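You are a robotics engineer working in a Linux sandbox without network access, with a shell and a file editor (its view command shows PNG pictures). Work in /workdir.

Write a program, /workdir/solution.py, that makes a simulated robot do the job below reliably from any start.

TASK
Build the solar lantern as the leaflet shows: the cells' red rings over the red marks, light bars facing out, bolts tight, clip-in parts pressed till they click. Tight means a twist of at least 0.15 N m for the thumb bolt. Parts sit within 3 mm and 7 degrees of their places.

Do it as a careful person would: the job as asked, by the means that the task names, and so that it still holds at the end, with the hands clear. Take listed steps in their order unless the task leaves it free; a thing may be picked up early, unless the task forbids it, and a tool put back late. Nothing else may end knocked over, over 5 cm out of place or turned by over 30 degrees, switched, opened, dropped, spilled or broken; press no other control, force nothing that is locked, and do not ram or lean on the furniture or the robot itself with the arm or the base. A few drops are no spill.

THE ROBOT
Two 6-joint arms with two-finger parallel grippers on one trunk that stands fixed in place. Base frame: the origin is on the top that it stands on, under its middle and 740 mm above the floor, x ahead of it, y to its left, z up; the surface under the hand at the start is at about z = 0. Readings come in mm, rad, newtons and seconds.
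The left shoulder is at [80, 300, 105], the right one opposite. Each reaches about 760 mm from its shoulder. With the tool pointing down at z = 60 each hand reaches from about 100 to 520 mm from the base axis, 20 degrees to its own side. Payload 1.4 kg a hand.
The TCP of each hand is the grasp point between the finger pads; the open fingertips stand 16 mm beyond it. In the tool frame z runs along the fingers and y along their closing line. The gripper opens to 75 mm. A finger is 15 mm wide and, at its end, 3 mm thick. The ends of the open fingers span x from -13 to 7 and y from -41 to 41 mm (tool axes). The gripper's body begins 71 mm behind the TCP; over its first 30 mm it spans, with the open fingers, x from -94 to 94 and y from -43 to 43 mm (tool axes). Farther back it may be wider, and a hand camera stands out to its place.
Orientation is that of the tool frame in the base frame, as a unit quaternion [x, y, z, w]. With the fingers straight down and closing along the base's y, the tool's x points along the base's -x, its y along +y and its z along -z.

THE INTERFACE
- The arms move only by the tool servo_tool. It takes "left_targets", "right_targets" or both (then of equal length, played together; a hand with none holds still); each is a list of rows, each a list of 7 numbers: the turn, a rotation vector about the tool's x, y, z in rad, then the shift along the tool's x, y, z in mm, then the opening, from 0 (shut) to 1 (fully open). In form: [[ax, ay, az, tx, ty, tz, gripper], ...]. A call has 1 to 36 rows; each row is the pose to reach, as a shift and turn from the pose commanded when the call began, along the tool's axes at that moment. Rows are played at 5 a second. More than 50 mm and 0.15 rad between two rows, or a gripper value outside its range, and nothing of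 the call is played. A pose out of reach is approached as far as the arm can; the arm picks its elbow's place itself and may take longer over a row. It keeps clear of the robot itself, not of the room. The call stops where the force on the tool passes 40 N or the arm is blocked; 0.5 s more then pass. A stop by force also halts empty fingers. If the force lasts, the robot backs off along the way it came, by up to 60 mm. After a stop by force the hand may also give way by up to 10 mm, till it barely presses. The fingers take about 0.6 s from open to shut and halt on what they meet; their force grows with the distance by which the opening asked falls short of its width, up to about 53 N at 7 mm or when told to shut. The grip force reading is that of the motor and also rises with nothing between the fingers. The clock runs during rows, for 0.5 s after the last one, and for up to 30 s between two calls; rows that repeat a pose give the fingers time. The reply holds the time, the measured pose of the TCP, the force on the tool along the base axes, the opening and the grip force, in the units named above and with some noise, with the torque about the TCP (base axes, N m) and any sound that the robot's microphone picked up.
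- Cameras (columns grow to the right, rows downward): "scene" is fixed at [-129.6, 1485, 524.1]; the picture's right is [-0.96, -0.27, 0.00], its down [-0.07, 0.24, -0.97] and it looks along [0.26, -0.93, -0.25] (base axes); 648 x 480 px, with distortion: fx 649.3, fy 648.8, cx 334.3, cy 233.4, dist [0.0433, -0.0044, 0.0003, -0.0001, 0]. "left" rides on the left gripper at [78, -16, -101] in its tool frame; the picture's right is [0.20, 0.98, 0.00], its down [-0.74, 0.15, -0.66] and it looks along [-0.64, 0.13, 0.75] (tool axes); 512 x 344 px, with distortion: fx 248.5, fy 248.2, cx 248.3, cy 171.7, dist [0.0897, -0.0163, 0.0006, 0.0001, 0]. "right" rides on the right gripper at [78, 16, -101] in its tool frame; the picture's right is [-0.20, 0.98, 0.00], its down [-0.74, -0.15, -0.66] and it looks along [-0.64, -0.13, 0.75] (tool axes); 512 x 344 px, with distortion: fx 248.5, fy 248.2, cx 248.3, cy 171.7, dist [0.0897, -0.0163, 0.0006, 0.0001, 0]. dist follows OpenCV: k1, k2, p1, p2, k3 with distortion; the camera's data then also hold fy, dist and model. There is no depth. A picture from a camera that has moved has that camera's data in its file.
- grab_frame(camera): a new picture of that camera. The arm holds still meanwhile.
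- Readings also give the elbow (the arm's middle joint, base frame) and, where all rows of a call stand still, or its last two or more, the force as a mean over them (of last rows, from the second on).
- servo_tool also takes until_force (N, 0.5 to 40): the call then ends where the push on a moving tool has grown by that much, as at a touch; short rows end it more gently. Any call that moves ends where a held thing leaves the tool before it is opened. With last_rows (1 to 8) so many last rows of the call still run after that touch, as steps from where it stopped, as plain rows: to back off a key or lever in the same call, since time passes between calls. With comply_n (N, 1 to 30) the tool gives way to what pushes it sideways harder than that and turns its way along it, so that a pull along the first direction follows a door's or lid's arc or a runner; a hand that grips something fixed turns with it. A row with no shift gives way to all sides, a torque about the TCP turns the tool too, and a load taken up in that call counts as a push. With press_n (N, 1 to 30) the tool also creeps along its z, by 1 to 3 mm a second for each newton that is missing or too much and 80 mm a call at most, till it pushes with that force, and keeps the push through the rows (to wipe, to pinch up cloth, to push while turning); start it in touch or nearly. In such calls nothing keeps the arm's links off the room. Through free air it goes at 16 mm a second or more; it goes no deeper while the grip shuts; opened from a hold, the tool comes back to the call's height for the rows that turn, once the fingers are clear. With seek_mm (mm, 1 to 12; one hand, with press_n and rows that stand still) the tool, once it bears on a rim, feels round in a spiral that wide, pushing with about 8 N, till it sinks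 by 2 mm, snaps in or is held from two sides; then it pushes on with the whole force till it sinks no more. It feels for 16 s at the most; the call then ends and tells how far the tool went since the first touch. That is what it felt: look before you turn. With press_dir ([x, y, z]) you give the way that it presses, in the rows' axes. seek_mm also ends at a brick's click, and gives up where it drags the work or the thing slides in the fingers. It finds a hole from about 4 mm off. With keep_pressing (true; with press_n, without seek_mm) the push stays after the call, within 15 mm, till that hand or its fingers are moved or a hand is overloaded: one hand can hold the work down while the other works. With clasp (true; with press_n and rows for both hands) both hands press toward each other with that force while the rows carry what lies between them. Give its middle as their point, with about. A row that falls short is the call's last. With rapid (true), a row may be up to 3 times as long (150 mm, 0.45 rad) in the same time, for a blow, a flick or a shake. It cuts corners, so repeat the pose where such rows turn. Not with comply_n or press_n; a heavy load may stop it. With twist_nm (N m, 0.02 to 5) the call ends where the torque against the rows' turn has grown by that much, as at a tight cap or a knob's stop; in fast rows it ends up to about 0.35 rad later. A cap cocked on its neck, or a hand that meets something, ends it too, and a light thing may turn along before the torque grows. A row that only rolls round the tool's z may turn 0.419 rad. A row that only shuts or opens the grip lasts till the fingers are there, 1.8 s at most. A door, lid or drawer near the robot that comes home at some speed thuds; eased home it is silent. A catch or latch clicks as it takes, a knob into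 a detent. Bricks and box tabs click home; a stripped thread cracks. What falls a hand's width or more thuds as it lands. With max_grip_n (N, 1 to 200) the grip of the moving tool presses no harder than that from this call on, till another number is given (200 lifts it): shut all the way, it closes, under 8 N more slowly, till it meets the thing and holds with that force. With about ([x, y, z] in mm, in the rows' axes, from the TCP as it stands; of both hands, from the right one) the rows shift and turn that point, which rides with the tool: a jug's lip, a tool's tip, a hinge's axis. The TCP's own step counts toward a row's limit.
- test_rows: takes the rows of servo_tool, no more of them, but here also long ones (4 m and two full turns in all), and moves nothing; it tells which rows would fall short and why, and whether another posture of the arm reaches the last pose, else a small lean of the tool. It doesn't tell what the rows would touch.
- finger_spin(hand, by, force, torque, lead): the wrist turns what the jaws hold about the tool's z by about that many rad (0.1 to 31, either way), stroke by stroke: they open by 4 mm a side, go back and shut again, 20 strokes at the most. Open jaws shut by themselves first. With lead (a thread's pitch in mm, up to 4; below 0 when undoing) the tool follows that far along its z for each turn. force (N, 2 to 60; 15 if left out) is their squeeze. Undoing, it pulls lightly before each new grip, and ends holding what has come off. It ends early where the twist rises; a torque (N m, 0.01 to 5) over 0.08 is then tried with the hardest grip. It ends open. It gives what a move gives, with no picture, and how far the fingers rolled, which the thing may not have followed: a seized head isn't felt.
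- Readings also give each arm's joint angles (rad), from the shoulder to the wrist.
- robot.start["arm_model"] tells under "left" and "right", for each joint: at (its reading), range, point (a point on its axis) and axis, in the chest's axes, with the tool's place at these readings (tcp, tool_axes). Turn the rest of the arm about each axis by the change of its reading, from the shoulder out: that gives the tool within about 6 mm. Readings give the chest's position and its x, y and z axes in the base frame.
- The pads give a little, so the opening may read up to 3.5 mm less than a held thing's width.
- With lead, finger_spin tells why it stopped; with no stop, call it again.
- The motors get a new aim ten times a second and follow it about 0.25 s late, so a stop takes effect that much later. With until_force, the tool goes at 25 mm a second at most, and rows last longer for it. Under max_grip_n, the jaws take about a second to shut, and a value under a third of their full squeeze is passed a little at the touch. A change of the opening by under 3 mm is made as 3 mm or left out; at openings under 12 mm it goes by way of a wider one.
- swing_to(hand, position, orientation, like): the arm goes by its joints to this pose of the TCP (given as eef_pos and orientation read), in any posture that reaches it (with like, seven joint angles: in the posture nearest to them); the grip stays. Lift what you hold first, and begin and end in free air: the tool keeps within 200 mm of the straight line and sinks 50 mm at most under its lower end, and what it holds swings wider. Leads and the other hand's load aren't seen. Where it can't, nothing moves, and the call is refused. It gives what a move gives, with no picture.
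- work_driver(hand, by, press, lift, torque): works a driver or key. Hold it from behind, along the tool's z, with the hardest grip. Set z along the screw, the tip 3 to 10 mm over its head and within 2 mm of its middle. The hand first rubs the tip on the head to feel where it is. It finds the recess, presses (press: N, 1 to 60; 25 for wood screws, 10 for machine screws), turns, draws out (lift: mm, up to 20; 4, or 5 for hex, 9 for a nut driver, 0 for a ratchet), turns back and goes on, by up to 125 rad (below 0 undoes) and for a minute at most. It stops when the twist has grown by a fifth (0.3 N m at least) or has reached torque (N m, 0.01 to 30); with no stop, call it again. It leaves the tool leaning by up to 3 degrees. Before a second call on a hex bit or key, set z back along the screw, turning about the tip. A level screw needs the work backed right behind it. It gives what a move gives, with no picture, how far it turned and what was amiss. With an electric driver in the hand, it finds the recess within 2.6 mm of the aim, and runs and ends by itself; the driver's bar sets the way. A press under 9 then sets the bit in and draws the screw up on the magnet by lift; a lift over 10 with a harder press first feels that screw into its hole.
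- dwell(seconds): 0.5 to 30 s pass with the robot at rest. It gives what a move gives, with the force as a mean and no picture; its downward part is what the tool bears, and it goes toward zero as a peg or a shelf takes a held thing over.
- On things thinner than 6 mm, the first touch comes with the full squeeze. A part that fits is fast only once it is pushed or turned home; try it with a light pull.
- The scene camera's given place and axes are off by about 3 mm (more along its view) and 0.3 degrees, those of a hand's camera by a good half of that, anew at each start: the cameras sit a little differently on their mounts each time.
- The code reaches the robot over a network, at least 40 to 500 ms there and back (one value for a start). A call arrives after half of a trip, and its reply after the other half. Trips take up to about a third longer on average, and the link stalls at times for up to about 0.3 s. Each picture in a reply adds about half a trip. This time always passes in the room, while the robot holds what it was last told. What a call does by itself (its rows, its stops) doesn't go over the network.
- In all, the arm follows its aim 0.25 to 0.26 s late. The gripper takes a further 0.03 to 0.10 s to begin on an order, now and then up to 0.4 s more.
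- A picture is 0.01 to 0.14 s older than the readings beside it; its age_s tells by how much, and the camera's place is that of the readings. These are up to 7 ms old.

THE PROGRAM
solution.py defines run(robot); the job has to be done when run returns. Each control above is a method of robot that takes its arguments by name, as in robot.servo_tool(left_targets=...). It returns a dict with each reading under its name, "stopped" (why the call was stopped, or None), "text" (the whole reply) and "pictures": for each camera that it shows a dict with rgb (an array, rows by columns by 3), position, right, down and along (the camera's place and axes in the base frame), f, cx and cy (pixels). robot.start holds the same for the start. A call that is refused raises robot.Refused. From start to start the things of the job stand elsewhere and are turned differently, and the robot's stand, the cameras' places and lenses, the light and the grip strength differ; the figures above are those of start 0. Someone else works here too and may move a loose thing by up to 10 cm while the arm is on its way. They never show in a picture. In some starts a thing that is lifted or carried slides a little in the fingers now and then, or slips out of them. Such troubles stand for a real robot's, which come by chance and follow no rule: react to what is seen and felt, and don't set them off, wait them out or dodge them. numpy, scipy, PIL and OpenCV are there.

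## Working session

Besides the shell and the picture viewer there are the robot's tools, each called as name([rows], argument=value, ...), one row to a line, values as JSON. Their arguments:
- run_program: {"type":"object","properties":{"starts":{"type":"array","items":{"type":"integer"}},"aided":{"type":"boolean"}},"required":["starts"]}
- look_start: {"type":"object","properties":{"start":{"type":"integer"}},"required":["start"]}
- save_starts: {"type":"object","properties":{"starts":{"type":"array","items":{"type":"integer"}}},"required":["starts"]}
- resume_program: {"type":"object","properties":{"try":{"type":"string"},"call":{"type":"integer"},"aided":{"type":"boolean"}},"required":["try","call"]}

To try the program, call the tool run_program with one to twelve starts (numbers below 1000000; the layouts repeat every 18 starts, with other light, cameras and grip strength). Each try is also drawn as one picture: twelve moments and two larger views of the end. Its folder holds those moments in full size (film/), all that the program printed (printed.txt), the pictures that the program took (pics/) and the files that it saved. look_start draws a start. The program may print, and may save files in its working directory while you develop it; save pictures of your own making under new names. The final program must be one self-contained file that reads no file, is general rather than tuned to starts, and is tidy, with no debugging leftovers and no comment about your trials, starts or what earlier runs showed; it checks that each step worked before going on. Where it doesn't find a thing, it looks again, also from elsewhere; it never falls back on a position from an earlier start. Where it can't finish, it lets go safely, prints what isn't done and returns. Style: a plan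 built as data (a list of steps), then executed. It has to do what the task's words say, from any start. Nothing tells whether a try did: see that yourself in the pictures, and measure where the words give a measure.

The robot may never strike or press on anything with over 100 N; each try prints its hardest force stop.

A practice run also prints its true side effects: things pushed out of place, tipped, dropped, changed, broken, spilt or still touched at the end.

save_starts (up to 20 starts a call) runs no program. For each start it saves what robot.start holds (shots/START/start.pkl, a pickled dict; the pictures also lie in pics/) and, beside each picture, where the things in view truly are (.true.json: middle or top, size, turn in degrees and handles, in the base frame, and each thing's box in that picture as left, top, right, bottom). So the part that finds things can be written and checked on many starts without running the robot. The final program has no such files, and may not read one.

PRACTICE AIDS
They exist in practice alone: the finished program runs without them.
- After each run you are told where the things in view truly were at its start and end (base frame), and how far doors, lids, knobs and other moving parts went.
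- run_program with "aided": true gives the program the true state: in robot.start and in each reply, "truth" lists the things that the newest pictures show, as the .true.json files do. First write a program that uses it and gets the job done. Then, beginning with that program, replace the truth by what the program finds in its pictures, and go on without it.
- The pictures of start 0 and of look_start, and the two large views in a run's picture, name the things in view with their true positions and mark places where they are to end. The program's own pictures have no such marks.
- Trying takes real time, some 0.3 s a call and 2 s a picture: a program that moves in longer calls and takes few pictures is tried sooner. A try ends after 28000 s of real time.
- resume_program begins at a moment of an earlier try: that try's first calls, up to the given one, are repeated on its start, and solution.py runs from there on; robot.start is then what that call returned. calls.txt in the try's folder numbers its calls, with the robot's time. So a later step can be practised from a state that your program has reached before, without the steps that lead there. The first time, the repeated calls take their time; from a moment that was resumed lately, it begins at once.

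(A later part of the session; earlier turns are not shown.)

```bash
cd /workdir && cat src/70_* src/75_* src/78_* src/80_*
```

```text
# ---------------------------------------------------------------- looking about and getting about

SURVEY = {  # swivel, radius and roll of each hand for the first look at the bench
    'left': [(45, 230, -50), (15, 290, 0), (30, 290, 50), (15, 230, 50), (-30, 170, -50), (-60, 230, 50), (-45, 290, 100)],
    'right': [(-30, 170, -50), (0, 230, -100), (15, 170, -50), (45, 290, -100), (15, 290, 0), (30, 230, 50), (-15, 170, 100)],
}
LOOSE_KINDS = ('deck', 'foot', 'roof', 'tray', 'pillar rack', 'bar rack', 'handle', 'disc', 'globe', 'core', 'stopper', 'knob')
IN_SEAT = spread_of(0.5, 0.5, 0.4, 0.7, 0.7, 1)
HALF_TURN = rot_z(180)


class Trouble(Exception):
    """The job cannot go on."""


class Bench:
    """The robot with all that it knows of the bench."""

    def __init__(self, robot):
        self.robot, self.belief, self.clutter = robot, Belief(), Clutter()
        left, right = self.arms = [Arm(robot, self.belief, side) for side in SURVEY]
        left.other, right.other = right, left
        self.things = [Thing(self.belief, kind) for kind in LOOSE_KINDS]
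        for holder in [self.one(kind) for kind in SEATS]:
            for kind, seat in SEATS[holder.kind]:
                self.things.append(Thing(self.belief, kind))
                self.things[-1].put(holder, seat, IN_SEAT)
                self.things[-1].homes = [(holder, seat)]
        for kind, seat in SPARE_SEATS.items():
            self.one(kind).homes = [(self.one('tray'), seat)]
        self.eyes = Eyes(self.belief, self.things)
        self.hazards, self.marks = [], []

    def one(self, kind):
        return next(thing for thing in self.things if thing.kind == kind)

    def family(self, thing):
        """A thing and all that it carries."""
        return [thing] + [each for other in self.things if other.parent is thing for each in self.family(other)]

    def lose(self, thing):
        for each in self.family(thing):
            each.known = False
        thing.lose()

    def room(self, *without):
        room = Room(self.clutter, [(thing.shape, thing.pose()) for thing in self.things
                                   if thing.known and thing not in without])
        room.hazards = self.hazards
        return room

    def load(self, arm):
        return arm.held and np.vstack([skin_balls(thing.shape, inv(arm.hand.pose()) @ thing.pose())
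                                       for thing in self.family(arm.held)])

    def rest_posture(self, arm):
        return posture(arm, -25 * arm.sign, 210, 200, 20, 0)

    def go(self, arm, joints, opening):
        """Takes an arm to some joint readings round all that is known. None tells that there is no way."""
        room = self.room(*self.family(arm.held) if arm.held else ())
        route = find_route(room, arm, joints, arm.width if arm.held else max(opening, arm.opening), self.load(arm))
        if route is None:
            return None
        if arm.adrift:
            arm.anchor()
        return arm.follow(arm.joint_line(route), opening) and norm((arm.joints - joints) * SWEEP) < 15

    def park(self, arm):
        rest = self.rest_posture(arm)
        return norm(arm.joints - rest) > 0.1 and self.go(arm, rest, arm.opening) is not None

    def travel(self, arm, joints, opening=None):
        """Like go, but a free hand that is in the way makes room. Tells whether the arm got there."""
        for _ in range(3):
            arrived = self.go(arm, joints, arm.opening if opening is None else opening)
            if arrived:
                return True
            if (arm.other.held or not self.park(arm.other)) and arrived is None:
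                break
        return False

    def snap(self, arm):
        reply = self.robot.grab_frame(camera=arm.side)
        for each in self.arms:
            each.settle()
        return View(arm, reply['pictures'][arm.side])

    def view_of(self, arm, points, **wishes):
        """Takes a free hand's camera to where it sees some points. Gives the picture, or None."""
        for joints in itertools.islice(viewpoints(self.room(), arm, points, **wishes), 4):
            if self.travel(arm, joints, 0):
                return self.snap(arm)
        return None

    def look_over(self):
        """Pictures of the whole bench, before anything is known of it."""
        views = []
        for arm in self.arms:
            arm.anchor()
            arm.follow(arm.joint_line([arm.joints, posture(arm, arm.sign * arm.joints[0] / DEG, 240, 200, 15, 0)]), 0)
        for arm in self.arms:
            for swivel, radius, roll in SURVEY[arm.side]:
                arm.follow(arm.joint_line([arm.joints, posture(arm, swivel, radius, 200, 15, roll)]))
                views.append(self.snap(arm))
            arm.follow(arm.joint_line([arm.joints, self.rest_posture(arm)]))
        return views

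    def survey(self):
        views = self.look_over()
        for arm in self.arms:
            self.eyes.gauge(arm, np.mean([view.picture.rgb for view in views if view.arm is arm], 0), 0, (16, 12, 8, 5, 3))
            self.eyes.gauge(arm, self.robot.start['pictures'][arm.side]['rgb'], self.robot.start[arm.side + '_gripper_width'],
                            (8, 6, 4, 3))
        for kind in LOOSE_KINDS:
            self.find(views, self.one(kind), LOOKS[kind].rests[:1])
        for view in views:
            self.clutter.note(view, self.things)
        for thing in self.things:
            if thing.known:
                self.read_details(views, thing)
        return views

    def looks_of(self, thing):
        """A lantern shows its topmost plate, and a holder that has been half emptied shows its own grey."""
        family = self.family(thing)
        plates = [each for each in family[1:] if each.looks.paint == 'green']
        if plates:
            spot = apply(inv(thing.pose()) @ plates[-1].pose(), plates[-1].looks.spot)
            return thing.looks._replace(paint='green', spot=spot, area=5000)
        if len(family) <= len(SEATS.get(thing.kind, ())):
            return thing.looks._replace(paint='grey', spot=thing.shape.high * EZ, area=3.5 * thing.shape.high[:2].prod())
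        return thing.looks

    def find(self, views, thing, rests):
        """Looks in some pictures for a thing, with all that it carries."""
        for holder, seat in thing.homes:
            if holder.known:
                before = self.belief.save()
                thing.put(holder, seat, IN_SEAT)
                thing.known = True
                scores = [self.eyes.observe(view, thing) or 0 for view in self.eyes.best_views(views, thing, 3)]
                if scores and np.mean(scores) > 0.5:
                    return True
                self.belief.restore(before)
        family, own = self.family(thing), (thing.shape, thing.looks)
        thing.looks = self.looks_of(thing)
        thing.shape = Shape(*[solid.moved(inv(thing.pose()) @ each.pose()) for each in family for solid in each.shape.solids])
        for each in family:
            each.known = False
        found = self.eyes.find(views, thing, rests)
        thing.shape, thing.looks = own
        for each in family:
            each.known = found
        return found

    def search_views(self, near):
        """Pictures of ever wider rings round a place, then of the whole bench, patch by patch."""
        patches = [(near, radius, span) for radius, span in ((60, 220), (110, 260), (130, 300))] if near is not None else []
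        patches += [((x, y), 110, 300) for y in (130, -100, 360, -330, 590) for x in (150, 400)]
        eyes = []
        for middle, radius, span in patches:
            points = np.array([(middle[0] + r * np.cos(a), middle[1] + r * np.sin(a), 12)
                               for r in (radius / 2, radius) for a in np.arange(8) * np.pi / 4])
            free = [arm for arm in self.arms if not arm.held]
            for arm in sorted(free, key=lambda arm: norm(arm.base[:2, 3] - middle[:2])):
                view = self.view_of(arm, points, span=span, pitch=58, unlike=eyes[-2:])
                if view:
                    eyes.append(view.camera()[:3, 3])
                    yield view
                    break

    def locate(self, thing):
        """Looks for a thing from one place after another, and keeps off the places where it may stand."""
        if thing.last_seen is not None:
            height = max((each.pose()[2, 3] - thing.pose()[2, 3] + each.shape.high[2]) for each in self.family(thing))
            self.hazards = [(Shape(rod('dark', 200 + 2 * thing.shape.reach, 0, height)), shift(*thing.last_seen[:2]))]
        views = []
        for view in self.search_views(thing.last_seen):
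            views.append(view)
            if self.find(views[-3:], thing, thing.looks.rests):
                self.read_details(views, thing)
                for each in self.family(thing):
                    self.clutter.excuse(each)
                break
        self.hazards = []
        return thing.known

    def read_details(self, views, thing):
        """Settles which way round a thing lies, and where the foot has its red marks. Tells whether it was mistaken."""
        if thing.kind in ('deck', 'cell', 'bar'):
            turned, lead = self.eyes.prefer(views, thing, [(thing.shape, UPRIGHT), (thing.shape, HALF_TURN)])
            thing.lead += -lead if turned else lead
            if thing.lead < -0.02:
                thing.turn_about(HALF_TURN)
                thing.lead *= -1
                return True
        if thing.kind == 'foot' and len(self.family(thing)) == 1:
            self.marks = []
            for y in CELL_YS:
                places = [(CELL_X + way * MARK_OFFSET, y) for way in (1, -1)]
                self.marks.append(places[self.eyes.prefer(views, thing, [(foot_shape([xy]), UPRIGHT) for xy in places])[0]])
            thing.shape = foot_shape(self.marks)
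        return False
# ---------------------------------------------------------------- taking and placing

SQUEEZE = {'globe': 20}
CREEP, SLIDE = spread_of(0.2, 0.05, 0.2, 0.1, 0.3, 0.1), spread_of(4, 0.2, 4, 0.5, 8, 0.5)
IN_GRIP = np.diag(1 / np.array([np.inf, 0.3, np.inf, 1 * DEG, np.inf, 1 * DEG]) ** 2)


class Hands(Bench):
    def root_of(self, thing):
        return self.root_of(thing.parent) if isinstance(thing.parent, Thing) else thing

    def lift_of(self, part):
        """How far a part has to rise to be well clear of what it sits in."""
        own = self.family(part)
        around = Room(None, [(each.shape, each.pose()) for each in self.family(self.root_of(part)) if each not in own])
        heights = np.arange(0, 150, 3.0)
        gaps = around.gaps(carried(raised(part.pose(), heights), skin_balls(part.shape, UPRIGHT)))
        return 22 + heights[gaps < 2].max(initial=0)

    def pick_of(self, part):
        return Pick(self.room(*self.family(part)), part.kind, part.pose(), self.lift_of(part), part.tried)

    def check_on(self, view, part):
        """Makes sure by a picture that a loose part is where it was, unless a search has just found it at its old place."""
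        root = self.root_of(part)
        root.loosen(level_doubt(root.pose(), 0.5, 0.05, 0.05, 0.5))
        below = own = self.see_lying(view, root) or 0
        if root is not part:
            own = self.eyes.observe(view, part, 0.4, 4 * IN_SEAT)
            own = (0.3 if own is None else own) + 0.12 * (below > 0.5)
        missing = root if 0 < below < 0.35 else part
        if own < 0.42 and (missing.last_seen is None or norm(missing.last_seen - missing.middle()) > 4):
            self.lose(missing)
            raise Setback(f'the {part.kind} is not where it was')
        if part.kind != 'foot' and self.read_details([view], part):
            raise Setback(f'the {part.kind} lies the other way round')

    def take(self, part, move):
        """Grips a part and lifts it."""
        arm, pick = move.arm, move.pick
        grasp = inv(part.pose()) @ pick.tool
        part.tried.append(move)
        if not self.travel(arm, arm.joints_for(backed(pick.tool, move.back)), pick.opening):
            raise Setback(f'no way to the {part.kind}')
        self.check_on(self.snap(arm), part)
        tool = part.pose() @ grasp
        arm.slide_to(backed(tool, move.back - 6))
        arm.slide_to(backed(tool, 5), 10)
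        for most in (9, 4.5):
            if norm(arm.hand.pose()[:3, 3] - backed(tool, 5)[:3, 3]) > most:
                arm.slide_to(backed(tool, move.back), 10)
                self.lose(part)
                raise Setback(f'something is in the way to the {part.kind}')
            arm.home_on(backed(tool, 5), 1.0, 1)
        arm.slide_to(tool, 3, free=False)
        arm.home_on(tool, 1.4, 1)
        lift = self.lift_of(part)
        arm.settle()
        arm.grip(0, SQUEEZE.get(part.kind, 200))
        if not -min(4.5, 0.7 * move.width) < arm.width - move.width < 2:
            arm.grip(pick.opening)
            arm.slide_to(backed(tool, move.back), 10)
            self.lose(part)
            raise Setback(f'the fingers missed the {part.kind}')
        part.hang_on(arm.hand)
        part.last_seen = None
        self.align(part, arm, move.hold, grasp)
        arm.held, arm.held_width, arm.move, arm.hold, arm.chances = part, arm.width, move, inv(part.local), 2
        arm.slide_to(raised(arm.hand.pose(), lift), 10)
        self.see_held(self.snap(arm), part)

    def align(self, part, arm, hold, grasp):
        """The fingers centre a part and turn its faces their way."""
        wanted = inv(hold) @ nearest_twin(part.kind, inv(hold), inv(grasp))
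        to_part = adjoint(inv(part.local))
        part.loosen(to_part @ spread_of(0.8, 4, 0.8, 8, 1.5, 5) @ to_part.T)
        to_tool = adjoint(wanted)
        self.belief.learn(part, arm.hand, wanted, to_tool.T @ IN_GRIP @ to_tool)

    def plan_held(self, arm, place):
        """The best way to put a held part down with the grip as it is now."""
        arm.hold = inv(arm.held.local)
        grip = Grasps(*[np.array([value]) for value in (arm.hold, EZ, arm.move.width, arm.move.back, 0.0)])
        return plan_move([arm], grip, None, place)

    def see_held(self, view, part):
        """Follows a held part, which may have slid between the fingers."""
        to_part = adjoint(inv(part.local))
        part.loosen(to_part @ CREEP @ to_part.T)
        for far in (1, 12):
            score = self.eyes.observe(view, part, 0.38 + 0.01 * far, far * to_part @ SLIDE @ to_part.T)
            if score is None or score > 0.39:
                break

    def see_lying(self, view, thing):
        """Follows a thing on the bench, which may have been nudged."""
        return self.eyes.observe(view, thing, 0.42, level_doubt(thing.pose(), 5, 0.05, 0.05, 4))

    @staticmethod
    def push(arm, force, point, rows=6):
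        """Winds the arm up to press down with a force at a point in the tool's frame, then lets off."""
        start, wound = arm.aim, arm.give(arm.joints, -force * EZ, point)
        arm.play([start + wound * share for share in (*np.linspace(0, 1, rows + 1)[1:], 1, 1)])
        arm.play([arm.aim + (arm.joints - arm.aim) * share for share in (0.4, 0.7, 0.85)])

    @staticmethod
    def let_go(arm, opening, back):
        arm.held = None
        arm.play([arm.aim + (arm.joints - arm.aim) * 0.7])
        arm.grip(opening)
        arm.slide_to(backed(arm.hand.pose(), back), 10)

    def poke(self, point, force):
        """Presses down on a point with the shut fingers' ends."""
        cost, arm, tool, tip = min((plan_poke(self.room(), arm, point) for arm in self.arms), key=lambda plan: plan[0])
        if cost == np.inf or not self.travel(arm, arm.joints_for(raised(tool, 14)), 0):
            return
        arm.slide_to(raised(tool, 4), 4)
        arm.home_on(raised(tool, 4), 0.7)
        arm.slide_to(raised(tool, -6), 2, free=False)
        self.push(arm, force, tip)
        arm.slide_to(raised(arm.hand.pose(), 16), 8)

    def clicks(self):
        return sum(arm.clicks for arm in self.arms)
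# ---------------------------------------------------------------- choosing places on the bench

REGRASP = 12.0
SPARE_PLACES = [(x, y) for x in range(180, 461, 56) for y in range(-330, 451, 60)]
LAYS = {'stopper': [UPRIGHT, rot_y(5), rot_y(9)]}  # how a part is let go on the bench, if not as it usually lies


def lying(shape, way):
    """A shape's pose when it is turned in some way and touches the bench."""
    return shift(z=shape.floor(way)) @ way


def settled(shape, place):
    """The pose that a shape comes to when it is let go on the bench with a small tilt."""
    up = place[2, :3]
    face = np.eye(3)[np.argmax(np.abs(up))] * np.sign(up[np.argmax(np.abs(up))])
    out = place @ pose(turn(unit(np.cross(face, up)) * np.arccos(min(1.0, face @ up))))
    out[2, 3] = shape.floor(out)
    return out


def free_spots(room, shape, rest, places, headings, clear=14):
    """Poses on the bare bench at which a shape has room, and a cost for what stands near them."""
    spots = np.array([shift(x, y) @ rot_z(heading) for x, y in places for heading in headings])
    skin = spread_over(apply(rest, shape.skin), 80)
    skin[:, 2] = 0
    bare = room.clutter.is_bare(carried(spots, np.c_[skin, skin[:, 2]])[..., :3].reshape(-1, 3)).reshape(len(spots), -1)
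    gaps = room.gaps(carried(spots, np.c_[skin + 22 * EZ, np.full(len(skin), 8)]), floor=False)
    low = room.gaps(carried(spots, np.c_[skin + 6 * EZ, np.zeros(len(skin))]), floor=False)
    rows = (low > clear) & (gaps > clear - 8) & (bare.mean(1) > 0.3)
    funnel = [(*apply(rest, shape.middle)[:2], z, radius) for z, radius in ((45, 70), (100, 100), (160, 130))]
    crowding = sum(np.maximum(10 - room.gaps(carried(spots[rows], [ball]), floor=False), 0) for ball in funnel)
    return spots[rows], crowding / 25 + (FAR - low[rows]) / 4


def table_grasps(arm, kind, grasps, rest):
    """The grasps' costs with the part lying free on the bench."""
    tools = rest @ twins_of(kind)[::1 if LOOKS[kind].turns else 6] @ grasps.tool[:, None]
    gaps = Room(None, []).gaps(carried(tools, hand_balls(arm.sign, grasps.width[:, None] + 10)))
    return gap_costs(gaps, 0.8).min(1)
# ---------------------------------------------------------------- the plan

# seat: the part's pose in the foot's frame. entry, clip: the heights over the seat at which it first meets what takes it
# and at which its clip stops it. drop: how far over the seat it may be let go. press: the push that sends it home, in N.
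Step = namedtuple('Step', 'name kind host seat entry clip drop press')
# twist: in N m, with room for the joints' friction.
Tighten = namedtuple('Tighten', 'name host twist')
PLAN = [
    Step('first cell', 'cell', 'foot', shift(CELL_X, CELL_YS[0], 14.7), 9, 5, 3, 16),
    Step('second cell', 'cell', 'foot', shift(CELL_X, CELL_YS[1], 14.7), 9, 5, 3, 16),
    Step('dimmer board', 'board', 'foot', shift(38, 0, 12.2), 3, 0, 1, 8),
    Step('deck', 'deck', 'foot', shift(0, 0, 15), 31, 0, 0, 8),
    Step('port stopper', 'stopper', 'deck', shift(-38, 0, 29.6), 5.8, 2.3, 0, 22),
    Step('dimmer knob', 'knob', 'deck', shift(38, 0, 36.5), 9.7, 2, 0, 22),
    Step('lamp core', 'core', 'deck', shift(0, 0, 39.7), 14.3, 0, 0, 8),
    *[Step(f'light bar {k + 1}', 'bar', 'lamp core', rot_z(90 * k) @ shift(0, -11.05, 44), 33.7, 0, 22, 0) for k in range(4)],
    Step('globe', 'globe', 'deck', shift(0, 0, 35.4), 60.6, 0, 0, 0),
    Step('mirror disc', 'disc', 'globe', shift(0, 0, 100.4), 9, 0, 0, 0),
    *[Step(f'pillar {k + 1}', 'pillar', 'deck', shift(x, 0, 35.4), 7.7, 0, 0, 0) for k, x in enumerate(BOLT_XS)],
    Step('roof', 'roof', 'deck', shift(0, 0, 117.5), 6, 0, 0, 8),
    *[Step(f'thumb bolt {k + 1}', 'bolt', 'roof', shift(x, 0, 12), 121.5, 0, 0, 0) for k, x in enumerate(BOLT_XS)],
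    *[Tighten(f'tightening thumb bolt {k}', f'thumb bolt {k}', 0.3) for k in (1, 2)],
    Step('solar panel', 'panel', 'roof', shift(0, 0, 131.9), 1.6, 1, 5, 22),
    Step('handle', 'handle', 'roof', shift(0, 0, 133.5), 7.6, 2, 3, 22),
]
```

```bash
cd /workdir && cat src/83_* src/85_* src/90_*
```

```text
# ---------------------------------------------------------------- fitting a held part

SEARCH = [0.55 * np.sqrt(k) * np.array([np.cos(2.4 * k), np.sin(2.4 * k)]) for k in range(15)]
LET_GO = spread_of(0.7, 0.7, 3, 2, 2, 2)


class Fitting:
    """A held part on its way into its seat. Heights are those of the part over its seat."""

    def __init__(self, builder, step, move):
        self.builder, self.step, self.move = builder, step, move
        self.arm, self.part = move.arm, move.arm.held
        self.clicks_before = builder.clicks()
        self.twin = nearest_twin(step.kind, builder.goal(step), move.place.tool @ self.part.local)
        self.host = builder.placed[step.host][0]
        self.seat = inv(self.host.pose()) @ self.goal()

    def goal(self):
        return self.builder.goal(self.step) @ self.twin

    def tool(self, height, aside=(0, 0)):
        return shift(*aside, height) @ self.goal() @ inv(self.part.local)

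    def offset(self):
        return self.part.pose()[:3, 3] - self.goal()[:3, 3]

    def clicked(self):
        return self.step.clip > 0 and self.builder.clicks() > self.clicks_before

    def doubt(self):
        """How unsure the place of the part over its seat is, sideways, in mm."""
        rows = self.part.pose()[:2, :3]
        doubt = self.builder.belief.doubt(self.part, self.host)[:3, :3]
        return np.sqrt(np.linalg.eigvalsh(rows @ doubt @ rows.T)[-1])

    def sight(self, helper):
        """Looks at the part and at the lantern with both hands' cameras."""
        builder, arm, part = self.builder, self.arm, self.part
        view = builder.snap(arm)
        builder.see_held(view, part)
        builder.see_lantern(view, self.step)
        if helper:
            builder.see_lantern(helper, self.step)
            to_part = adjoint(inv(part.local))
            builder.eyes.observe(helper, part, 0.38, 0.5 * to_part @ SLIDE @ to_part.T)
        slid = twist_of(part.local @ arm.hold)
        if builder.read_details([view, helper or view], part) or norm(slid[:3]) > 5 or abs(slid[4]) > 8 * DEG:
            self.withdraw()
            raise Setback(f'the {part.kind} does not lie in the fingers as planned')

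    def withdraw(self):
        self.arm.slide_to(raised(self.arm.hand.pose(), max(self.step.entry + 12 - self.offset()[2], 1)), 5)

    def approach(self):
        builder, arm, step, part = self.builder, self.arm, self.step, self.part
        if not builder.travel(arm, arm.joints_for(self.tool(step.entry + 12))):
            raise Setback('no way to the lantern')
        end = spread_over(part.shape.skin[part.shape.skin[:, 2] < part.shape.low[2] + 50], 20)
        eyes = [arm.camera.pose()[:3, 3]]
        for _ in range(3):
            points = np.vstack([apply(part.pose(), end), apply(raised(self.goal(), step.entry - 10), end)])
            self.sight(builder.view_of(arm.other, points, pitch=30, unlike=eyes))
            eyes = eyes[1:] + [arm.other.camera.pose()[:3, 3]]
            if self.doubt() < 0.8:
                break
        arm.slide_to(self.tool(step.entry + 4), 4)
        self.sight(builder.snap(arm.other))

    def lower(self, aside, lowest):
        """Lets the part down in short strokes till it bears on something. Gives its height there."""
        height = self.offset()[2]
        while True:
            self.arm.slide_to(self.tool(max(height - 8.5, lowest - 5), aside), 2.2, free=False)
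            before, height = height, self.offset()[2]
            if height <= lowest or height > before - 5:
                return height

    def insert(self):
        """Tries one spot after another, wherever the part catches, till it is down as far as it goes without force."""
        step, arm = self.step, self.arm
        lowest = max(self.move.place.extra, step.clip)
        lowest += np.clip((step.entry - lowest) / 2, 1.5, 2.5)
        caught, drift = step.entry, np.zeros(2)
        self.part.homes.append((self.host, self.seat))
        for count, spot in enumerate(SEARCH):
            aside = spot - np.clip(drift, -2, 2)
            arm.slide_to(self.tool(caught + 2.5, aside), 3)
            if count % 4 == 3:
                self.sight(self.builder.snap(arm.other))
            arm.home_on(self.tool(caught + 2.5, aside), 0.6, 1)
            caught = self.lower(aside, lowest)
            if caught <= lowest or self.clicked():
                return
            drift = 0.6 * drift + 0.2 * (self.offset()[:2] - aside)
        self.withdraw()
        raise Setback(f'the {step.kind} does not go in')

    def hover(self):
        """Where the fingers cannot lead a part into its seat, they hold it over it, just clear of touching."""
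        height = self.lower((0, 0), 0) + 1.5
        self.arm.slide_to(self.tool(height + 1), 2)
        self.sight(self.builder.snap(self.arm.other))
        self.arm.home_on(self.tool(height), 0.45, 6)

    def release(self):
        builder, step, arm, part, move = self.builder, self.step, self.arm, self.part, self.move
        if step.press and move.place.extra <= 0.7 * step.clip:
            for force in (step.press, step.press + 6) if step.clip else (step.press,):
                if not self.clicked():
                    builder.push(arm, force, apply(part.local, part.shape.low * EZ))
        part.put(self.host, self.seat, LET_GO)
        builder.let_go(arm, move.place.opening, move.back)

    def inspect(self):
        """Looks at the part where it should sit, from elsewhere too if need be. Tells whether it was seen."""
        builder, part = self.builder, self.part
        eyes, scores = [], [0]
        for count, arm in enumerate([self.arm, self.arm.other] * 2):
            points = apply(part.pose(), spread_over(part.shape.skin, 30))
            view = builder.snap(arm) if count < 2 else builder.view_of(arm, points, pitch=35, unlike=eyes)
            if view:
                eyes.append(view.camera()[:3, 3])
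                try:
                    builder.see_lantern(view, self.step)
                    scores.append(builder.eyes.observe(view, part, 0.38) or 0)
                except Setback:
                    builder.recover()
            if count and max(scores) > 0.5:
                break
        return max(scores) > 0.38

    def misfit(self):
        """How far the part is beside its seat, and how high over it at the most."""
        shifts = apply(self.part.pose(), self.part.shape.skin) - apply(self.goal(), self.part.shape.skin)
        return norm(self.offset()[:2]), max(self.offset()[2], 0.7 * shifts[:, 2].max())

    def secure(self):
        """Presses the part till it clicks or sits. If it lies askew, it has to be taken up again."""
        builder, step, part = self.builder, self.step, self.part
        for again in range(4):
            if self.clicked():
                return part.put(self.host, self.seat, IN_SEAT)
            if not self.inspect():
                builder.lose(part)
                raise Setback(f'the {part.kind} is not in its place')
            beside, over = self.misfit()
            if beside < 2.8 and over < 2.4 and not step.clip:
                return None
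            if again == 3 or beside > (2.1 if step.clip else 4) - 0.5 * again or not step.press:
                break
            builder.poke(apply(part.pose(), part.shape.high * EZ), step.press + 4 * again)
            part.loosen(LET_GO)
        raise Setback(f'the {part.kind} does not sit right')

    def run(self):
        self.approach()
        self.hover() if self.move.place.extra > self.step.entry else self.insert()
        self.release()
        self.secure()
        self.part.built = True
        self.builder.placed[self.step.name] = self.part, self.builder.seat_of(self.step) @ self.twin
# ---------------------------------------------------------------- the build

class Builder(Hands):
    def __init__(self, robot):
        super().__init__(robot)
        self.foot = self.one('foot')
        self.placed = {'foot': (self.foot, UPRIGHT)}

    def seat_of(self, step):
        """A cell is turned so that its ring comes over the mark in its pocket."""
        turned = step.kind == 'cell' and any(x < CELL_X and y == step.seat[1, 3] for x, y in self.marks)
        return step.seat @ HALF_TURN if turned else step.seat

    def goal(self, step):
        host, seat = self.placed[step.host]
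        return host.pose() @ inv(seat) @ self.seat_of(step)

    def anchors(self, step):
        names = dict.fromkeys(['foot', 'deck', 'roof', step.host])
        return [self.placed[name][0] for name in names if name in self.placed and self.placed[name][0].kind != 'bolt']

    def see_lantern(self, view, step):
        """Follows the lantern by the parts of it that matter for a step."""
        self.foot.loosen(level_doubt(self.foot.pose(), 0.6, 0.02, 0.02, 0.5))
        anchors = self.anchors(step)
        plain = any(view.share_in_sight(thing.shape, thing.pose()) > 0.6 for thing in anchors)
        for shaken in (0, 1):
            self.foot.loosen(shaken * level_doubt(self.foot.pose(), 6, 0.02, 0.02, 5))
            scores = [score for thing in anchors for score in [self.eyes.observe(view, thing, 0.42)] if score is not None]
            if not plain or max(scores, default=1) > 0.42:
                return
        self.lose(self.foot)
        raise Setback('the lantern is not where it was')

    def rate_sites(self, steps):
        """Poses for the foot, with the costs of doing the steps there."""
        lantern = self.family(self.foot)
        places = [(x, y) for x in range(150, 431, 28) for y in range(-180, 331, 34)]
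        sites, costs = free_spots(self.room(*lantern), self.foot.shape, UPRIGHT, places, range(0, 360, 20))
        keep = np.argsort(costs + norm(sites[:, :2, 3] - (230, 0)) / 40)[:360]
        sites, costs = np.r_[[self.foot.pose()], sites[keep]], np.r_[0, costs[keep]]
        scene = [(thing.shape, inv(self.foot.pose()) @ thing.pose()) for thing in lantern]
        gone = list(lantern)
        for step in (step for step in steps if isinstance(step, Step)):
            part = next((thing for thing in self.things if thing.kind == step.kind and thing not in gone), None)
            gone.append(part)
            if part.known and step.kind not in ('knob', 'core', 'globe', 'disc', 'pillar'):
                grasps, least = some_grasps(step.kind), np.inf
                pick = Pick(self.room(*gone), step.kind, part.pose(), self.lift_of(part))
                for arm in self.arms:
                    picks = end_costs(pick, arm, grasps)
                    if step.kind in ('stopper', 'handle'):
                        rest = lying(part.shape, LAYS.get(step.kind, part.looks.rests)[0])
                        picks = np.minimum(picks, REGRASP / 2 + table_grasps(arm, step.kind, grasps, rest))
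                    least = np.minimum(least, spot_costs(arm, step.kind, grasps, grasps.cost + picks, sites, self.seat_of(step),
                                                         scene, step.entry + 12, min(step.drop, 16)))
                costs = costs + np.minimum(least, 40)
            scene = scene + [(part.shape, step.seat)]
        return sites, costs

    def set_down(self, part, goal):
        """Moves a part to another place on the bench."""
        place = Place(self.room(*self.family(part)), part.kind, [goal], 22, 0)
        move = plan_move(self.arms, grasps_of(part.kind), self.pick_of(part), place)
        if not move:
            return False
        self.take(part, move)
        self.lay_down(move)
        return True

    def lay_down(self, move):
        arm, part = move.arm, move.arm.held
        goal = move.place.tool @ inv(move.hold)
        goal = goal @ nearest_twin(part.kind, goal, move.place.tool @ part.local)
        if not self.travel(arm, arm.joints_for(raised(goal @ inv(part.local), 22))):
            raise Setback(f'no way to lay the {part.kind} down')
        self.see_held(self.snap(arm), part)
        arm.slide_to(raised(goal @ inv(part.local), 4), 6)
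        arm.slide_to(raised(goal @ inv(part.local), -1.5), 2, free=False)
        part.lay(settled(part.shape, part.pose()), 2, 3)
        part.tried = []
        self.let_go(arm, move.place.opening, move.back)
        self.check_on(self.snap(arm), part)

    def put_aside(self, arm):
        """Lays what a hand holds on a free spot of the bench, in a way that its grip allows."""
        part, room = arm.held, self.room(*self.family(arm.held))
        ways = [*LAYS.get(part.kind, ()), *part.looks.rests, UPRIGHT]
        for clear, way in itertools.product((18, 10), ways + [way @ HALF_TURN for way in ways]):
            lay = lying(part.shape, way)
            frames, costs = free_spots(room, part.shape, lay, SPARE_PLACES, range(0, 360, 30), clear)
            rows = np.argsort(costs + norm(frames[:, :2, 3] - arm.base[:2, 3] - (260, 0)) / 150)
            for batch in np.array_split(frames[rows[:240]], 4) if len(rows) > 4 else ():
                move = self.plan_held(arm, Place(room, part.kind, batch @ lay, 22, 0))
                if move:
                    return self.lay_down(move)
        raise Trouble(f'there is no place to put the {part.kind} down')

    def stand_foot(self, steps):
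        for arm in self.arms:
            if arm.held:
                self.put_aside(arm)
        sites, costs = self.rate_sites(steps)
        costs[0] -= 4
        for row in np.argsort(costs)[:12]:
            if row == 0 or self.set_down(self.foot, sites[row]):
                return

    def relay(self, part, step):
        """Lays a part down elsewhere or on another face, so that a hand can take it the way that its step needs."""
        grasps = some_grasps(part.kind)
        pick, place = self.pick_of(part), self.place_of(step, part)
        picks, places = (np.array([grasps.cost + end_costs(end, arm, grasps) for arm in self.arms]) for end in (pick, place))
        lays = [lying(part.shape, way) for way in LAYS.get(part.kind, part.looks.rests[:1])]
        if any(self.set_down(part, goal) for goal in self.waystations(part, grasps, lays, picks, places, place)):
            return True
        onward = np.full(len(grasps.cost), np.inf)
        for lay in lays:
            last = table_grasps(self.arms[0], part.kind, grasps, settled(part.shape, lay)) + places.min(0)
            onward = np.minimum(onward, table_grasps(self.arms[0], part.kind, grasps, lay) + last.min())
        now = settled(part.shape, pose(part.pose()[:3, :3]))
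        onward[np.isfinite(picks).any(0)] = np.inf
        return any(self.set_down(part, goal) for goal in self.waystations(part, grasps, [now], picks, [grasps.cost + onward] * 2))

    def waystations(self, part, grasps, lays, picks, places, place=None):
        """Poses on the bench that suit both the grasps that bring a part and those that take it on, the best first."""
        room, options = self.room(part), []
        for number, lay in enumerate(lays):
            frames, costs = free_spots(room, part.shape, lay, SPARE_PLACES, range(0, 360, 30), 18)
            rows = np.argsort(costs + norm(frames[:, :2, 3] - part.middle()[:2]) / 300)[:360]
            frames, costs = frames[rows], costs[rows] + number
            for end, way in ((picks, lay), (places, settled(part.shape, lay))):
                costs += np.min([spot_costs(arm, part.kind, grasps, own, frames, way, [], 22)
                                 for arm, own in zip(self.arms, end)], 0)
            options += [(cost, frame @ lay) for cost, frame in zip(costs, frames) if np.isfinite(cost)]
        for _, goal in sorted(options, key=lambda option: option[0])[:40]:
            pick = Pick(room, part.kind, settled(part.shape, goal), 22)
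            onward = grasps._replace(cost=np.min(places, 0))
            if plan_move(self.arms, onward, pick, place):
                yield goal

    def place_of(self, step, part):
        return Place(self.room(part), step.kind, [self.goal(step)], step.entry + 12, step.drop)

    def plan_step(self, step):
        """The best part for a step and the way to bring it; a part that has left its holder comes first."""
        parts = [part for part in self.things if part.kind == step.kind and not part.built]
        parts = [part for part in parts if self.root_of(part).kind not in SEATS] or parts
        best = parts[0], None
        for part in parts:
            limit = best[1].cost - 0.5 if best[1] else np.inf
            move = plan_move(self.arms, grasps_of(step.kind), self.pick_of(part), self.place_of(step, part), limit)
            best = (part, move) if move else best
        return best

    def fit_part(self, step):
        for arm in self.arms:
            if arm.held:
                arm.chances -= 1
                move = arm.held.kind == step.kind and arm.chances >= 0 and self.plan_held(arm, self.place_of(step, arm.held))
                if move:
                    return Fitting(self, step, move).run()
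                self.put_aside(arm)
        part, move = self.plan_step(step)
        for _ in range(4):
            if not move and self.relay(part, step):
                part, move = self.plan_step(step)
        if not move:
            raise Trouble(f'no hand can bring the {step.kind} to its place')
        self.take(part, move)
        return Fitting(self, step, move).run()

    def do(self, step):
        if isinstance(step, Tighten):
            Screwing(self, step).run()
        else:
            self.fit_part(step)

    def recover(self):
        """Finds whatever is lost."""
        for thing in self.things:
            if not thing.known and thing.parent is None and not self.locate(thing):
                raise Trouble(f'the {thing.kind} is not to be found')

    def attempt(self, name, action, *arguments):
        for _ in range(8):
            try:
                self.recover()
                return action(*arguments)
            except Setback as setback:
                print(f'{name}: {setback}; trying again', flush=True)
        raise Trouble(f'{name} failed time after time')

    def build(self, plan):
        self.survey()
        self.attempt('standing the foot', self.stand_foot, plan)
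        for step in plan:
            self.attempt(step.name, self.do, step)

    def stand_back(self):
        """Lays down what the hands still hold, and takes them clear."""
        for arm in self.arms:
            with contextlib.suppress(Setback, Trouble):
                if arm.held:
                    self.put_aside(arm)
        for arm in 2 * self.arms:
            with contextlib.suppress(Setback):
                self.park(arm)
def run(robot):
    builder = Builder(robot)
    try:
        builder.build(PLAN)
    except (Trouble, Setback, robot.Refused) as trouble:
        print(f'Stopped: {trouble}')
    builder.stand_back()
    undone = [step.name for step in PLAN if step.name not in builder.placed]
    print('Not done: ' + ', '.join(undone) if undone else 'The lantern is built.')
```

```bash
cd /workdir && cat src/84_* && cat dev/dbg.py dev/x_run.py dev/lg.sh dev/mk.sh dev/ed.py
```

```text
# ---------------------------------------------------------------- turning a thumb bolt

HEAD, HEAD_WIDTH, THREAD, PITCH, STROKE_STEP = 134.0, 22.0, 5.5, 0.8, 8
ON_HEAD = (TIP - 3) * EZ
Stroke = namedtuple('Stroke', 'cost arm tools')


def plan_stroke(room, arm, low, high):
    """The best clockwise sweep of a hand round an upright bolt's head that goes down from one point to another."""
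    best, headings = Stroke(np.inf, arm, None), np.arange(720, 0, -STROKE_STEP)
    for lean in (0, 5, -5, 10, -10, 15, -15, 22, -22, 30, -30):
        tools = spin(2, headings * DEG) @ rot_y(lean) @ DOWN @ shift(*-ON_HEAD)
        costs = reach_costs(arm, shift(*low) @ tools, backed(shift(*high) @ tools, 6))
        rows = np.flatnonzero(costs < 0.7)
        if len(rows):
            rows = rows[room.arm_gaps(arm, arm.joints_for(shift(*low) @ raised(tools[rows], 2)), HEAD_WIDTH + 9) > 1.5]
        for run in np.split(rows, np.flatnonzero(np.diff(rows) > 1) + 1):
            cost = abs(lean) / 10 + 60 / min(len(run) - 1, 20) if len(run) > 4 else np.inf
            if cost < best.cost:
                spare = max(len(run) - 21, 0) // 2
                best = Stroke(cost, arm, tools[run[spare:spare + 21]])
    return best


class Screwing:
    """A thumb bolt that stands in its thread is run down with a light grip and then tightened."""

    def __init__(self, builder, step):
        self.builder, self.step = builder, step
        self.bolt, seat = builder.placed[step.host]
        high = self.head()[:3, 3]
        low = high - (high[2] - (seat[2, 3] + HEAD - THREAD)) * EZ
        _, self.arm, self.tools = min((plan_stroke(builder.room(self.bolt), arm, low, high) for arm in builder.arms),
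                                      key=lambda stroke: stroke.cost)
        if self.tools is None:
            raise Trouble('no hand can turn the bolt')

    def head(self):
        return shift(*apply(self.bolt.pose(), HEAD * EZ))

    def look(self):
        view = self.builder.snap(self.arm)
        self.builder.see_lantern(view, self.step)
        self.bolt.loosen(spread_of(0.2, 0.2, 0.7, 0.05, 0.05, 0))
        self.builder.eyes.observe(view, self.bolt, 0.38)

    def swing_back(self, number):
        """Opens the fingers and takes them round to a numbered place in the stroke."""
        arm, path = self.arm, self.arm.joints_for(self.head() @ self.tools)
        if arm.opening < HEAD_WIDTH:
            arm.grip(HEAD_WIDTH + 9)
        if arm.adrift:
            arm.anchor()
        now = np.nanargmin(norm(path - arm.joints))
        arm.follow([joints for joints in path[np.linspace(now, number, abs(now - number) + 1).astype(int)]
                    if np.isfinite(joints).all()])
        self.look()
        arm.home_on(self.head() @ self.tools[number], 0.8, 1)

    def sweep(self):
        """One stroke. Tells whether the bolt went round freely."""
        arm = self.arm
        self.swing_back(0)
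        arm.grip(0, 14)
        if abs(arm.width - HEAD_WIDTH) > 4:
            raise Setback('the fingers missed the bolt')
        path = [joints + arm.give(joints, -3 * EZ, ON_HEAD) for joints in arm.joints_for(self.head() @ self.tools[1:])
                if np.isfinite(joints).all()]
        return arm.follow(path, free=False, twist_nm=0.15)

    def tighten(self):
        """Winds the wrist up against the bolt, time after time. Tells whether the bolt bore the twist."""
        arm, borne = self.arm, 0
        self.swing_back(len(self.tools) // 3)
        arm.grip(0, 45)
        for count in range(8):
            down = -EZ @ arm.hand.pose()[:3, :3]
            screws = joint_screws(arm.sign, arm.joints)
            rates = np.linalg.solve(screws, np.r_[np.cross(ON_HEAD, down), down])
            aim = (arm.joints + screws[3:].T @ down * 1000 * self.step.twist / STIFFNESS
                   + arm.give(arm.joints, -min(2 * count, 10) * EZ, ON_HEAD) + np.where(rates > 0, *arm.lag) * (abs(rates) > 0.05))
            arm.play([arm.aim + (aim - arm.aim) * share for share in (0.25, 0.5, 0.75, 1, 1, 1)])
            borne += rates @ (STIFFNESS * (arm.aim - arm.joints)) / 1000 > self.step.twist
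            if borne == 2:
                break
        arm.play([arm.aim + (arm.joints - arm.aim) * share for share in (0.5, 0.85)])
        return borne == 2

    def run(self):
        builder, arm = self.builder, self.arm
        builder.park(arm.other)
        middle = self.tools[len(self.tools) // 2]
        if not any(builder.travel(arm, joints, HEAD_WIDTH + 12) for back in (16, 12, 8)
                   for joints in [arm.joints_for(backed(self.head() @ middle, back))] if joint_room(joints) > -0.02):
            raise Setback('no way to the bolt')
        self.look()
        arm.slide_to(self.head() @ middle, 5)
        strokes = int(THREAD / PITCH * 360 / (STROKE_STEP * (len(self.tools) - 1)))
        try:
            for count in range(2 * strokes):
                if (not self.sweep() or (count > strokes and count % 3 == 0)) and self.tighten():
                    break
            else:
                raise Setback('the bolt does not get tight')
        finally:
            builder.let_go(arm, HEAD_WIDTH + 12, 16)
        builder.placed[self.step.name] = builder.placed[self.step.host]
import pickle,os,io,time,zlib,traceback
np.set_printoptions(precision=1,suppress=True,linewidth=200)
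DBG={'n':0,'robot':None,'t0':time.time(),'seen':[],'b':None,'mute':0,'truth':{}}
def fmt(x):
    if isinstance(x,np.ndarray): return str(x).replace('  ',' ').replace('[ ','[')
    if isinstance(x,(float,np.floating)): return f'{x:.2f}'
    if isinstance(x,(list,tuple)) and not hasattr(x,'_fields'): return '['+' '.join(map(fmt,x))+']'
    if isinstance(x,Move):
        f=lambda o:f'lean {np.degrees(np.arccos(min(1,-o.tool[2,2]))):.0f} x{o.extra:.0f} o{o.opening:.0f} c{o.cost:.1f}' if o else '-'
        return f'{x.arm.side} c{x.cost:.1f} w{x.width:.0f} | {f(x.pick)} | {f(x.place)}'
    if isinstance(x,Thing): return x.kind
    if isinstance(x,Arm): return x.side
    return str(x)
def twd(m): t=twist_of(m); return np.r_[t[:3],t[3:]/DEG]
def now(): return DBG['robot'].count+DBG['n'] if DBG['robot'] else 0
def dbg(tag,*a):
    flush()
    with open('dbg.txt','a') as f: print(now(),tag,*map(fmt,a),file=f)
def flush():
    seen,DBG['seen']=DBG['seen'],[]; b=DBG['b']
    for view in dict.fromkeys(s[0] for s in seen):
        own=[s for s in seen if s[0] is view]; things=[s[1] for s in own]; os.makedirs('ov',exist_ok=True)
        pickle.dump(dict(arm=view.arm.side,cam=own[-1][4],width=view.width,hand=own[-1][5],other=view.other_hand_state,pic=view.call,
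            things=[(t.kind,p,t in things,None) for t,p in own[-1][6]],doubts=[(s[1].kind,s[7],s[8]) for s in own],
            lens=(view.picture.focal,view.picture.centre,view.picture.dist),last=own[-1][9]),open(f'ov/{view.call:04d}_{view.arm.side[0]}_{now()-view.call}.pkl','wb'))
        with open('dbg.txt','a') as f: print(view.call,'see',view.arm.side[0],'; '.join(f"{s[1].kind} {fmt(s[2])}"+(f" {fmt(s[3])}" if s[3] is not None and (norm(s[3][:3])>0.9 or norm(s[3][3:])>1.5) else '') for s in own),file=f)
class Rec:
    "logs every call"
    def __init__(s,robot): s.r=robot; s.start=robot.start; s.Refused=robot.Refused; s.log=[]; s.count=0; DBG['robot']=s; s.note(robot.start)
    def note(s,r):
        if r.get('truth'): DBG['truth']=r['truth']
    def __getattr__(s,name):
        if name.startswith('__'): raise AttributeError(name)
        f=getattr(s.r,name)
        def g(**kw):
            flush(); s.count+=1
            try: r=f(**kw)
            except s.Refused as e: s.log.append((now(),name,kw,{'refused':str(e)})); dbg('REFUSED',name,e); raise
            s.log.append((now(),name,kw,{k:v for k,v in r.items() if k!='pictures'})); s.note(r)
            x=[l for l in r['text'].split('\n') if l and not l.startswith(('time','left_','right_','chest','stops so far')) and 'joints allow' not in l]
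            if x and name!='grab_frame': dbg('#',' | '.join(x)[:300])
            return r
        return g
    def save(s): flush(); pickle.dump(s.log,open('log.pkl','wb'))
class Pk(pickle.Pickler):
    def persistent_id(s,o):
        if isinstance(o,Rec): return ('robot',0)
        if isinstance(o,type) and globals().get(o.__name__) is o and o.__module__==Rec.__module__: return ('g',o.__name__)
        if isinstance(o,Shape):
            for k,v in SHAPES.items():
                if v is o: return ('shape',k)
        if isinstance(o,Looks):
            for k,v in LOOKS.items():
                if v is o: return ('looks',k)
        if isinstance(o,np.ndarray) and o.shape==GRID_SIZE: return ('none',0)
class Upk(pickle.Unpickler):
    def persistent_load(s,p): return DBG['robot'] if p[0]=='robot' else globals()[p[1]] if p[0]=='g' else SHAPES[p[1]] if p[0]=='shape' else LOOKS[p[1]] if p[0]=='looks' else None
def keep_state(b,tag):
    os.makedirs('st',exist_ok=True); f=io.BytesIO(); Pk(f).dump(b); open(f'st/{now():04d}.pkl','wb').write(zlib.compress(f.getvalue(),1))
    dbg('STATE',tag,f"t={time.time()-DBG['t0']:.0f} cpu={time.process_time():.0f}")
def load_state(path):
    DBG['n']=int(os.path.basename(path)[:4]); b=DBG['b']=Upk(io.BytesIO(zlib.decompress(open(path,'rb').read()))).load()
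    b.foot.shape=foot_shape(b.marks)
    return b
def wrap_(owner,name,pre=None,post=None,mute=False):
    f=getattr(owner,name); static=isinstance(vars(owner).get(name),staticmethod)
    def g(*a,**k):
        c=pre and pre(*a,**k); DBG['mute']+=mute
        try: r=f(*a,**k)
        finally: DBG['mute']-=mute
        if post: post(c,r,*a,**k)
        return r
    setattr(owner,name,staticmethod(g) if static else g)
def true_of(thing):
    "truth beside belief, relative to the true foot"
    b=DBG['b']; T=DBG['truth']; key={'bolt':'thumb bolt'}.get(thing.kind,thing.kind)
    xs=[x for x in T if key in x['name'].split() or x['name'].endswith(key)]; xs=[x for x in xs if x['name'].endswith('rack')==thing.kind.endswith('rack')]
    if not xs: return 'no truth'
    x=min(xs,key=lambda x:norm(np.array(x['centre'])-thing.middle())); f=[x for x in T if x['name'].endswith('foot')]
    out=f"true {x['centre']} yaw {x['yaw']} tilt {x.get('tilt')} (belief {fmt(thing.middle())} {yaw_of(thing.pose()):.0f})"
    if f and thing is not b.foot: out+=f" on foot {fmt(apply(inv(shift(*f[0]['centre'][:2])@rot_z(f[0]['yaw'])),x['centre']))}"
    return out
def patch():
    def view_post(c,r,s,arm,data): s.call=now(); s.other_hand_state=arm.other.hand.pose(),arm.other.width
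    wrap_(View,'__init__',None,view_post)
    def ob_pre(s,view,thing,*a,**k): cam=view.camera(); return inv(cam)@thing.pose(),s.belief.doubt(thing,view.arm.camera)
    def ob_post(c,r,s,view,thing,*a,**k):
        if r is None or DBG['mute']: return
        cam=view.camera(); mid=shift(*thing.shape.middle)
        DBG['seen'].append((view,thing,r,twd(inv(c[0]@mid)@inv(cam)@thing.pose()@mid),cam,view.arm.hand.pose(),[(t,t.pose()) for t in s.things if t.known or t is thing],c[0],c[1],thing.pose()))
    wrap_(Eyes,'observe',ob_pre,ob_post)
    wrap_(Setback,'__init__',lambda s,*a:dbg('SETBACK',*a)); wrap_(Trouble,'__init__',lambda s,*a:dbg('TROUBLE',*a))
    wrap_(Bench,'find',None,lambda c,r,s,v,t,rests:(r or len(v)>5) and dbg('find',t,r,true_of(t) if r else '') ,mute=True)
    wrap_(Bench,'locate',lambda s,t:dbg('LOCATE',t,t.last_seen,true_of(t)))
    wrap_(Bench,'read_details',None,lambda c,r,s,v,t:t.kind in('deck','cell','bar','foot') and (r or abs(t.lead)<0.1) and dbg('lead',t,t.lead,r,s.marks if t.kind=='foot' else ''))
    wrap_(Bench,'travel',None,lambda c,r,s,arm,*a:r or dbg('NO TRAVEL',arm))
    wrap_(Bench,'view_of',None,lambda c,r,s,arm,*a,**k:r or dbg('no view',arm))
    wrap_(Builder,'attempt',lambda s,name,*a:keep_state(s,'before '+name))
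    wrap_(Builder,'recover',lambda s:any(not t.known for t in s.things) and keep_state(s,'recover'))
    wrap_(Builder,'relay',lambda s,p,st:dbg('relay',p),lambda c,r,*a:r or dbg('NO RELAY'))
    wrap_(Builder,'put_aside',lambda s,arm:dbg('put aside',arm,arm.held))
    wrap_(Builder,'lay_down',lambda s,m:dbg('lay down',m,m.place.tool[:3,3]))
    wrap_(Hands,'take',lambda s,p,m:dbg('take',p,m,true_of(p)),lambda c,r,s,p,m:dbg('held',f'w {m.arm.width:.1f}',true_of(p)))
    wrap_(Hands,'push',lambda arm,f,*a:arm.hand.pose(),lambda c,r,arm,f,*a:dbg('push',f,arm.hand.pose()[:3,3]-c[:3,3]))
    wrap_(Hands,'poke',lambda s,p,f:dbg('poke',f))
    wrap_(Fitting,'insert',lambda s:dbg('insert','doubt',s.doubt()))
    wrap_(Fitting,'lower',None,lambda c,r,s,aside,low:dbg('peck',np.array(aside),'->',twd(inv(s.goal())@s.part.pose()),'lowest',float(low)))
    wrap_(Fitting,'release',lambda s:dbg('release',twd(inv(s.goal())@s.part.pose())),lambda c,r,s:s.clicked() and dbg('clicked'))
    wrap_(Fitting,'misfit',None,lambda c,r,s:dbg('misfit',r,'click' if s.clicked() else '',true_of(s.part)))
    wrap_(Screwing,'__init__',None,lambda c,r,s,*a:dbg('screw',s.arm,len(s.tools),f'lean {np.degrees(np.arccos(-s.tools[0][2,2])):.0f}'))
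    wrap_(Screwing,'sweep',None,lambda c,r,s:dbg('sweep',r,f'w {s.arm.width:.1f} head {s.head()[2,3]:.1f}',true_of(s.bolt).split('(')[0]))
    wrap_(Screwing,'tighten',None,lambda c,r,s:dbg('tighten',r))
RESUME=None
plain_run,plain_init=run,Builder.__init__
QUICK=True
def quick():
    sweep=Screwing.sweep
    def few(s): s.n=getattr(s,'n',0)+1; return sweep(s) and s.n<2
    Screwing.sweep=few; Screwing.tighten=lambda s:True
def run(robot):
    if QUICK: quick()
    R=Rec(robot); patch()
    wrap_(Builder,'__init__',None,lambda c,r,s,robot:DBG.update(b=s))
    try:
        if RESUME:
            b=load_state(RESUME)
            for step in PLAN:
                if step.name not in b.placed: b.attempt(step.name,b.do,step)
            b.stand_back()
        else: plain_run(R)
    except Exception: dbg('CRASH',traceback.format_exc()); print(traceback.format_exc()[-600:])
    finally:
        R.save()
        if DBG['b']: keep_state(DBG['b'],'end')
#!/bin/bash
# lg.sh RUN:START first last [egrep -v pattern]
r=${1%%:*}; s=${1##*:}; [ "$r" = "$1" ] && s='*'
cat $(ls -d /workdir/runs/$(printf %03d $((10#$r)))_start$s | tail -1)/dbg.txt | awk -v a=${2:-0} -v b=${3:-99999} '($1+0>=a && $1+0<=b) || $1+0==0' | egrep -v "${4:-XXXX}" | cut -c1-${W:-170}
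#!/bin/bash
# builds solution.py from src and the given dev files
cd /workdir; python3 - "$@" <<'P'
import glob,sys
open('solution.py','w').write('\n\n'.join(open(f).read() for f in sorted(glob.glob('src/*.py'))+['dev/'+a+'.py' for a in sys.argv[1:]]))
P
python3 -m py_compile solution.py
def sub(f,a,b,c=1):
    f=f if '/' in f else __import__('glob').glob(f'/workdir/src/{f}*.py')[0]
    s=open(f).read(); assert a in s,(f,a); open(f,'w').write(s.replace(a,b) if c==0 else s.replace(a,b,c))
def between(f,a,b,new):
    "replaces from the start of a up to (not including) b; b=None: to the end"
    f=f if '/' in f else __import__('glob').glob(f'/workdir/src/{f}*.py')[0]
    s=open(f).read(); i=s.index(a); j=len(s) if b is None else s.index(b,i+1); open(f,'w').write(s[:i]+new+s[j:])
```

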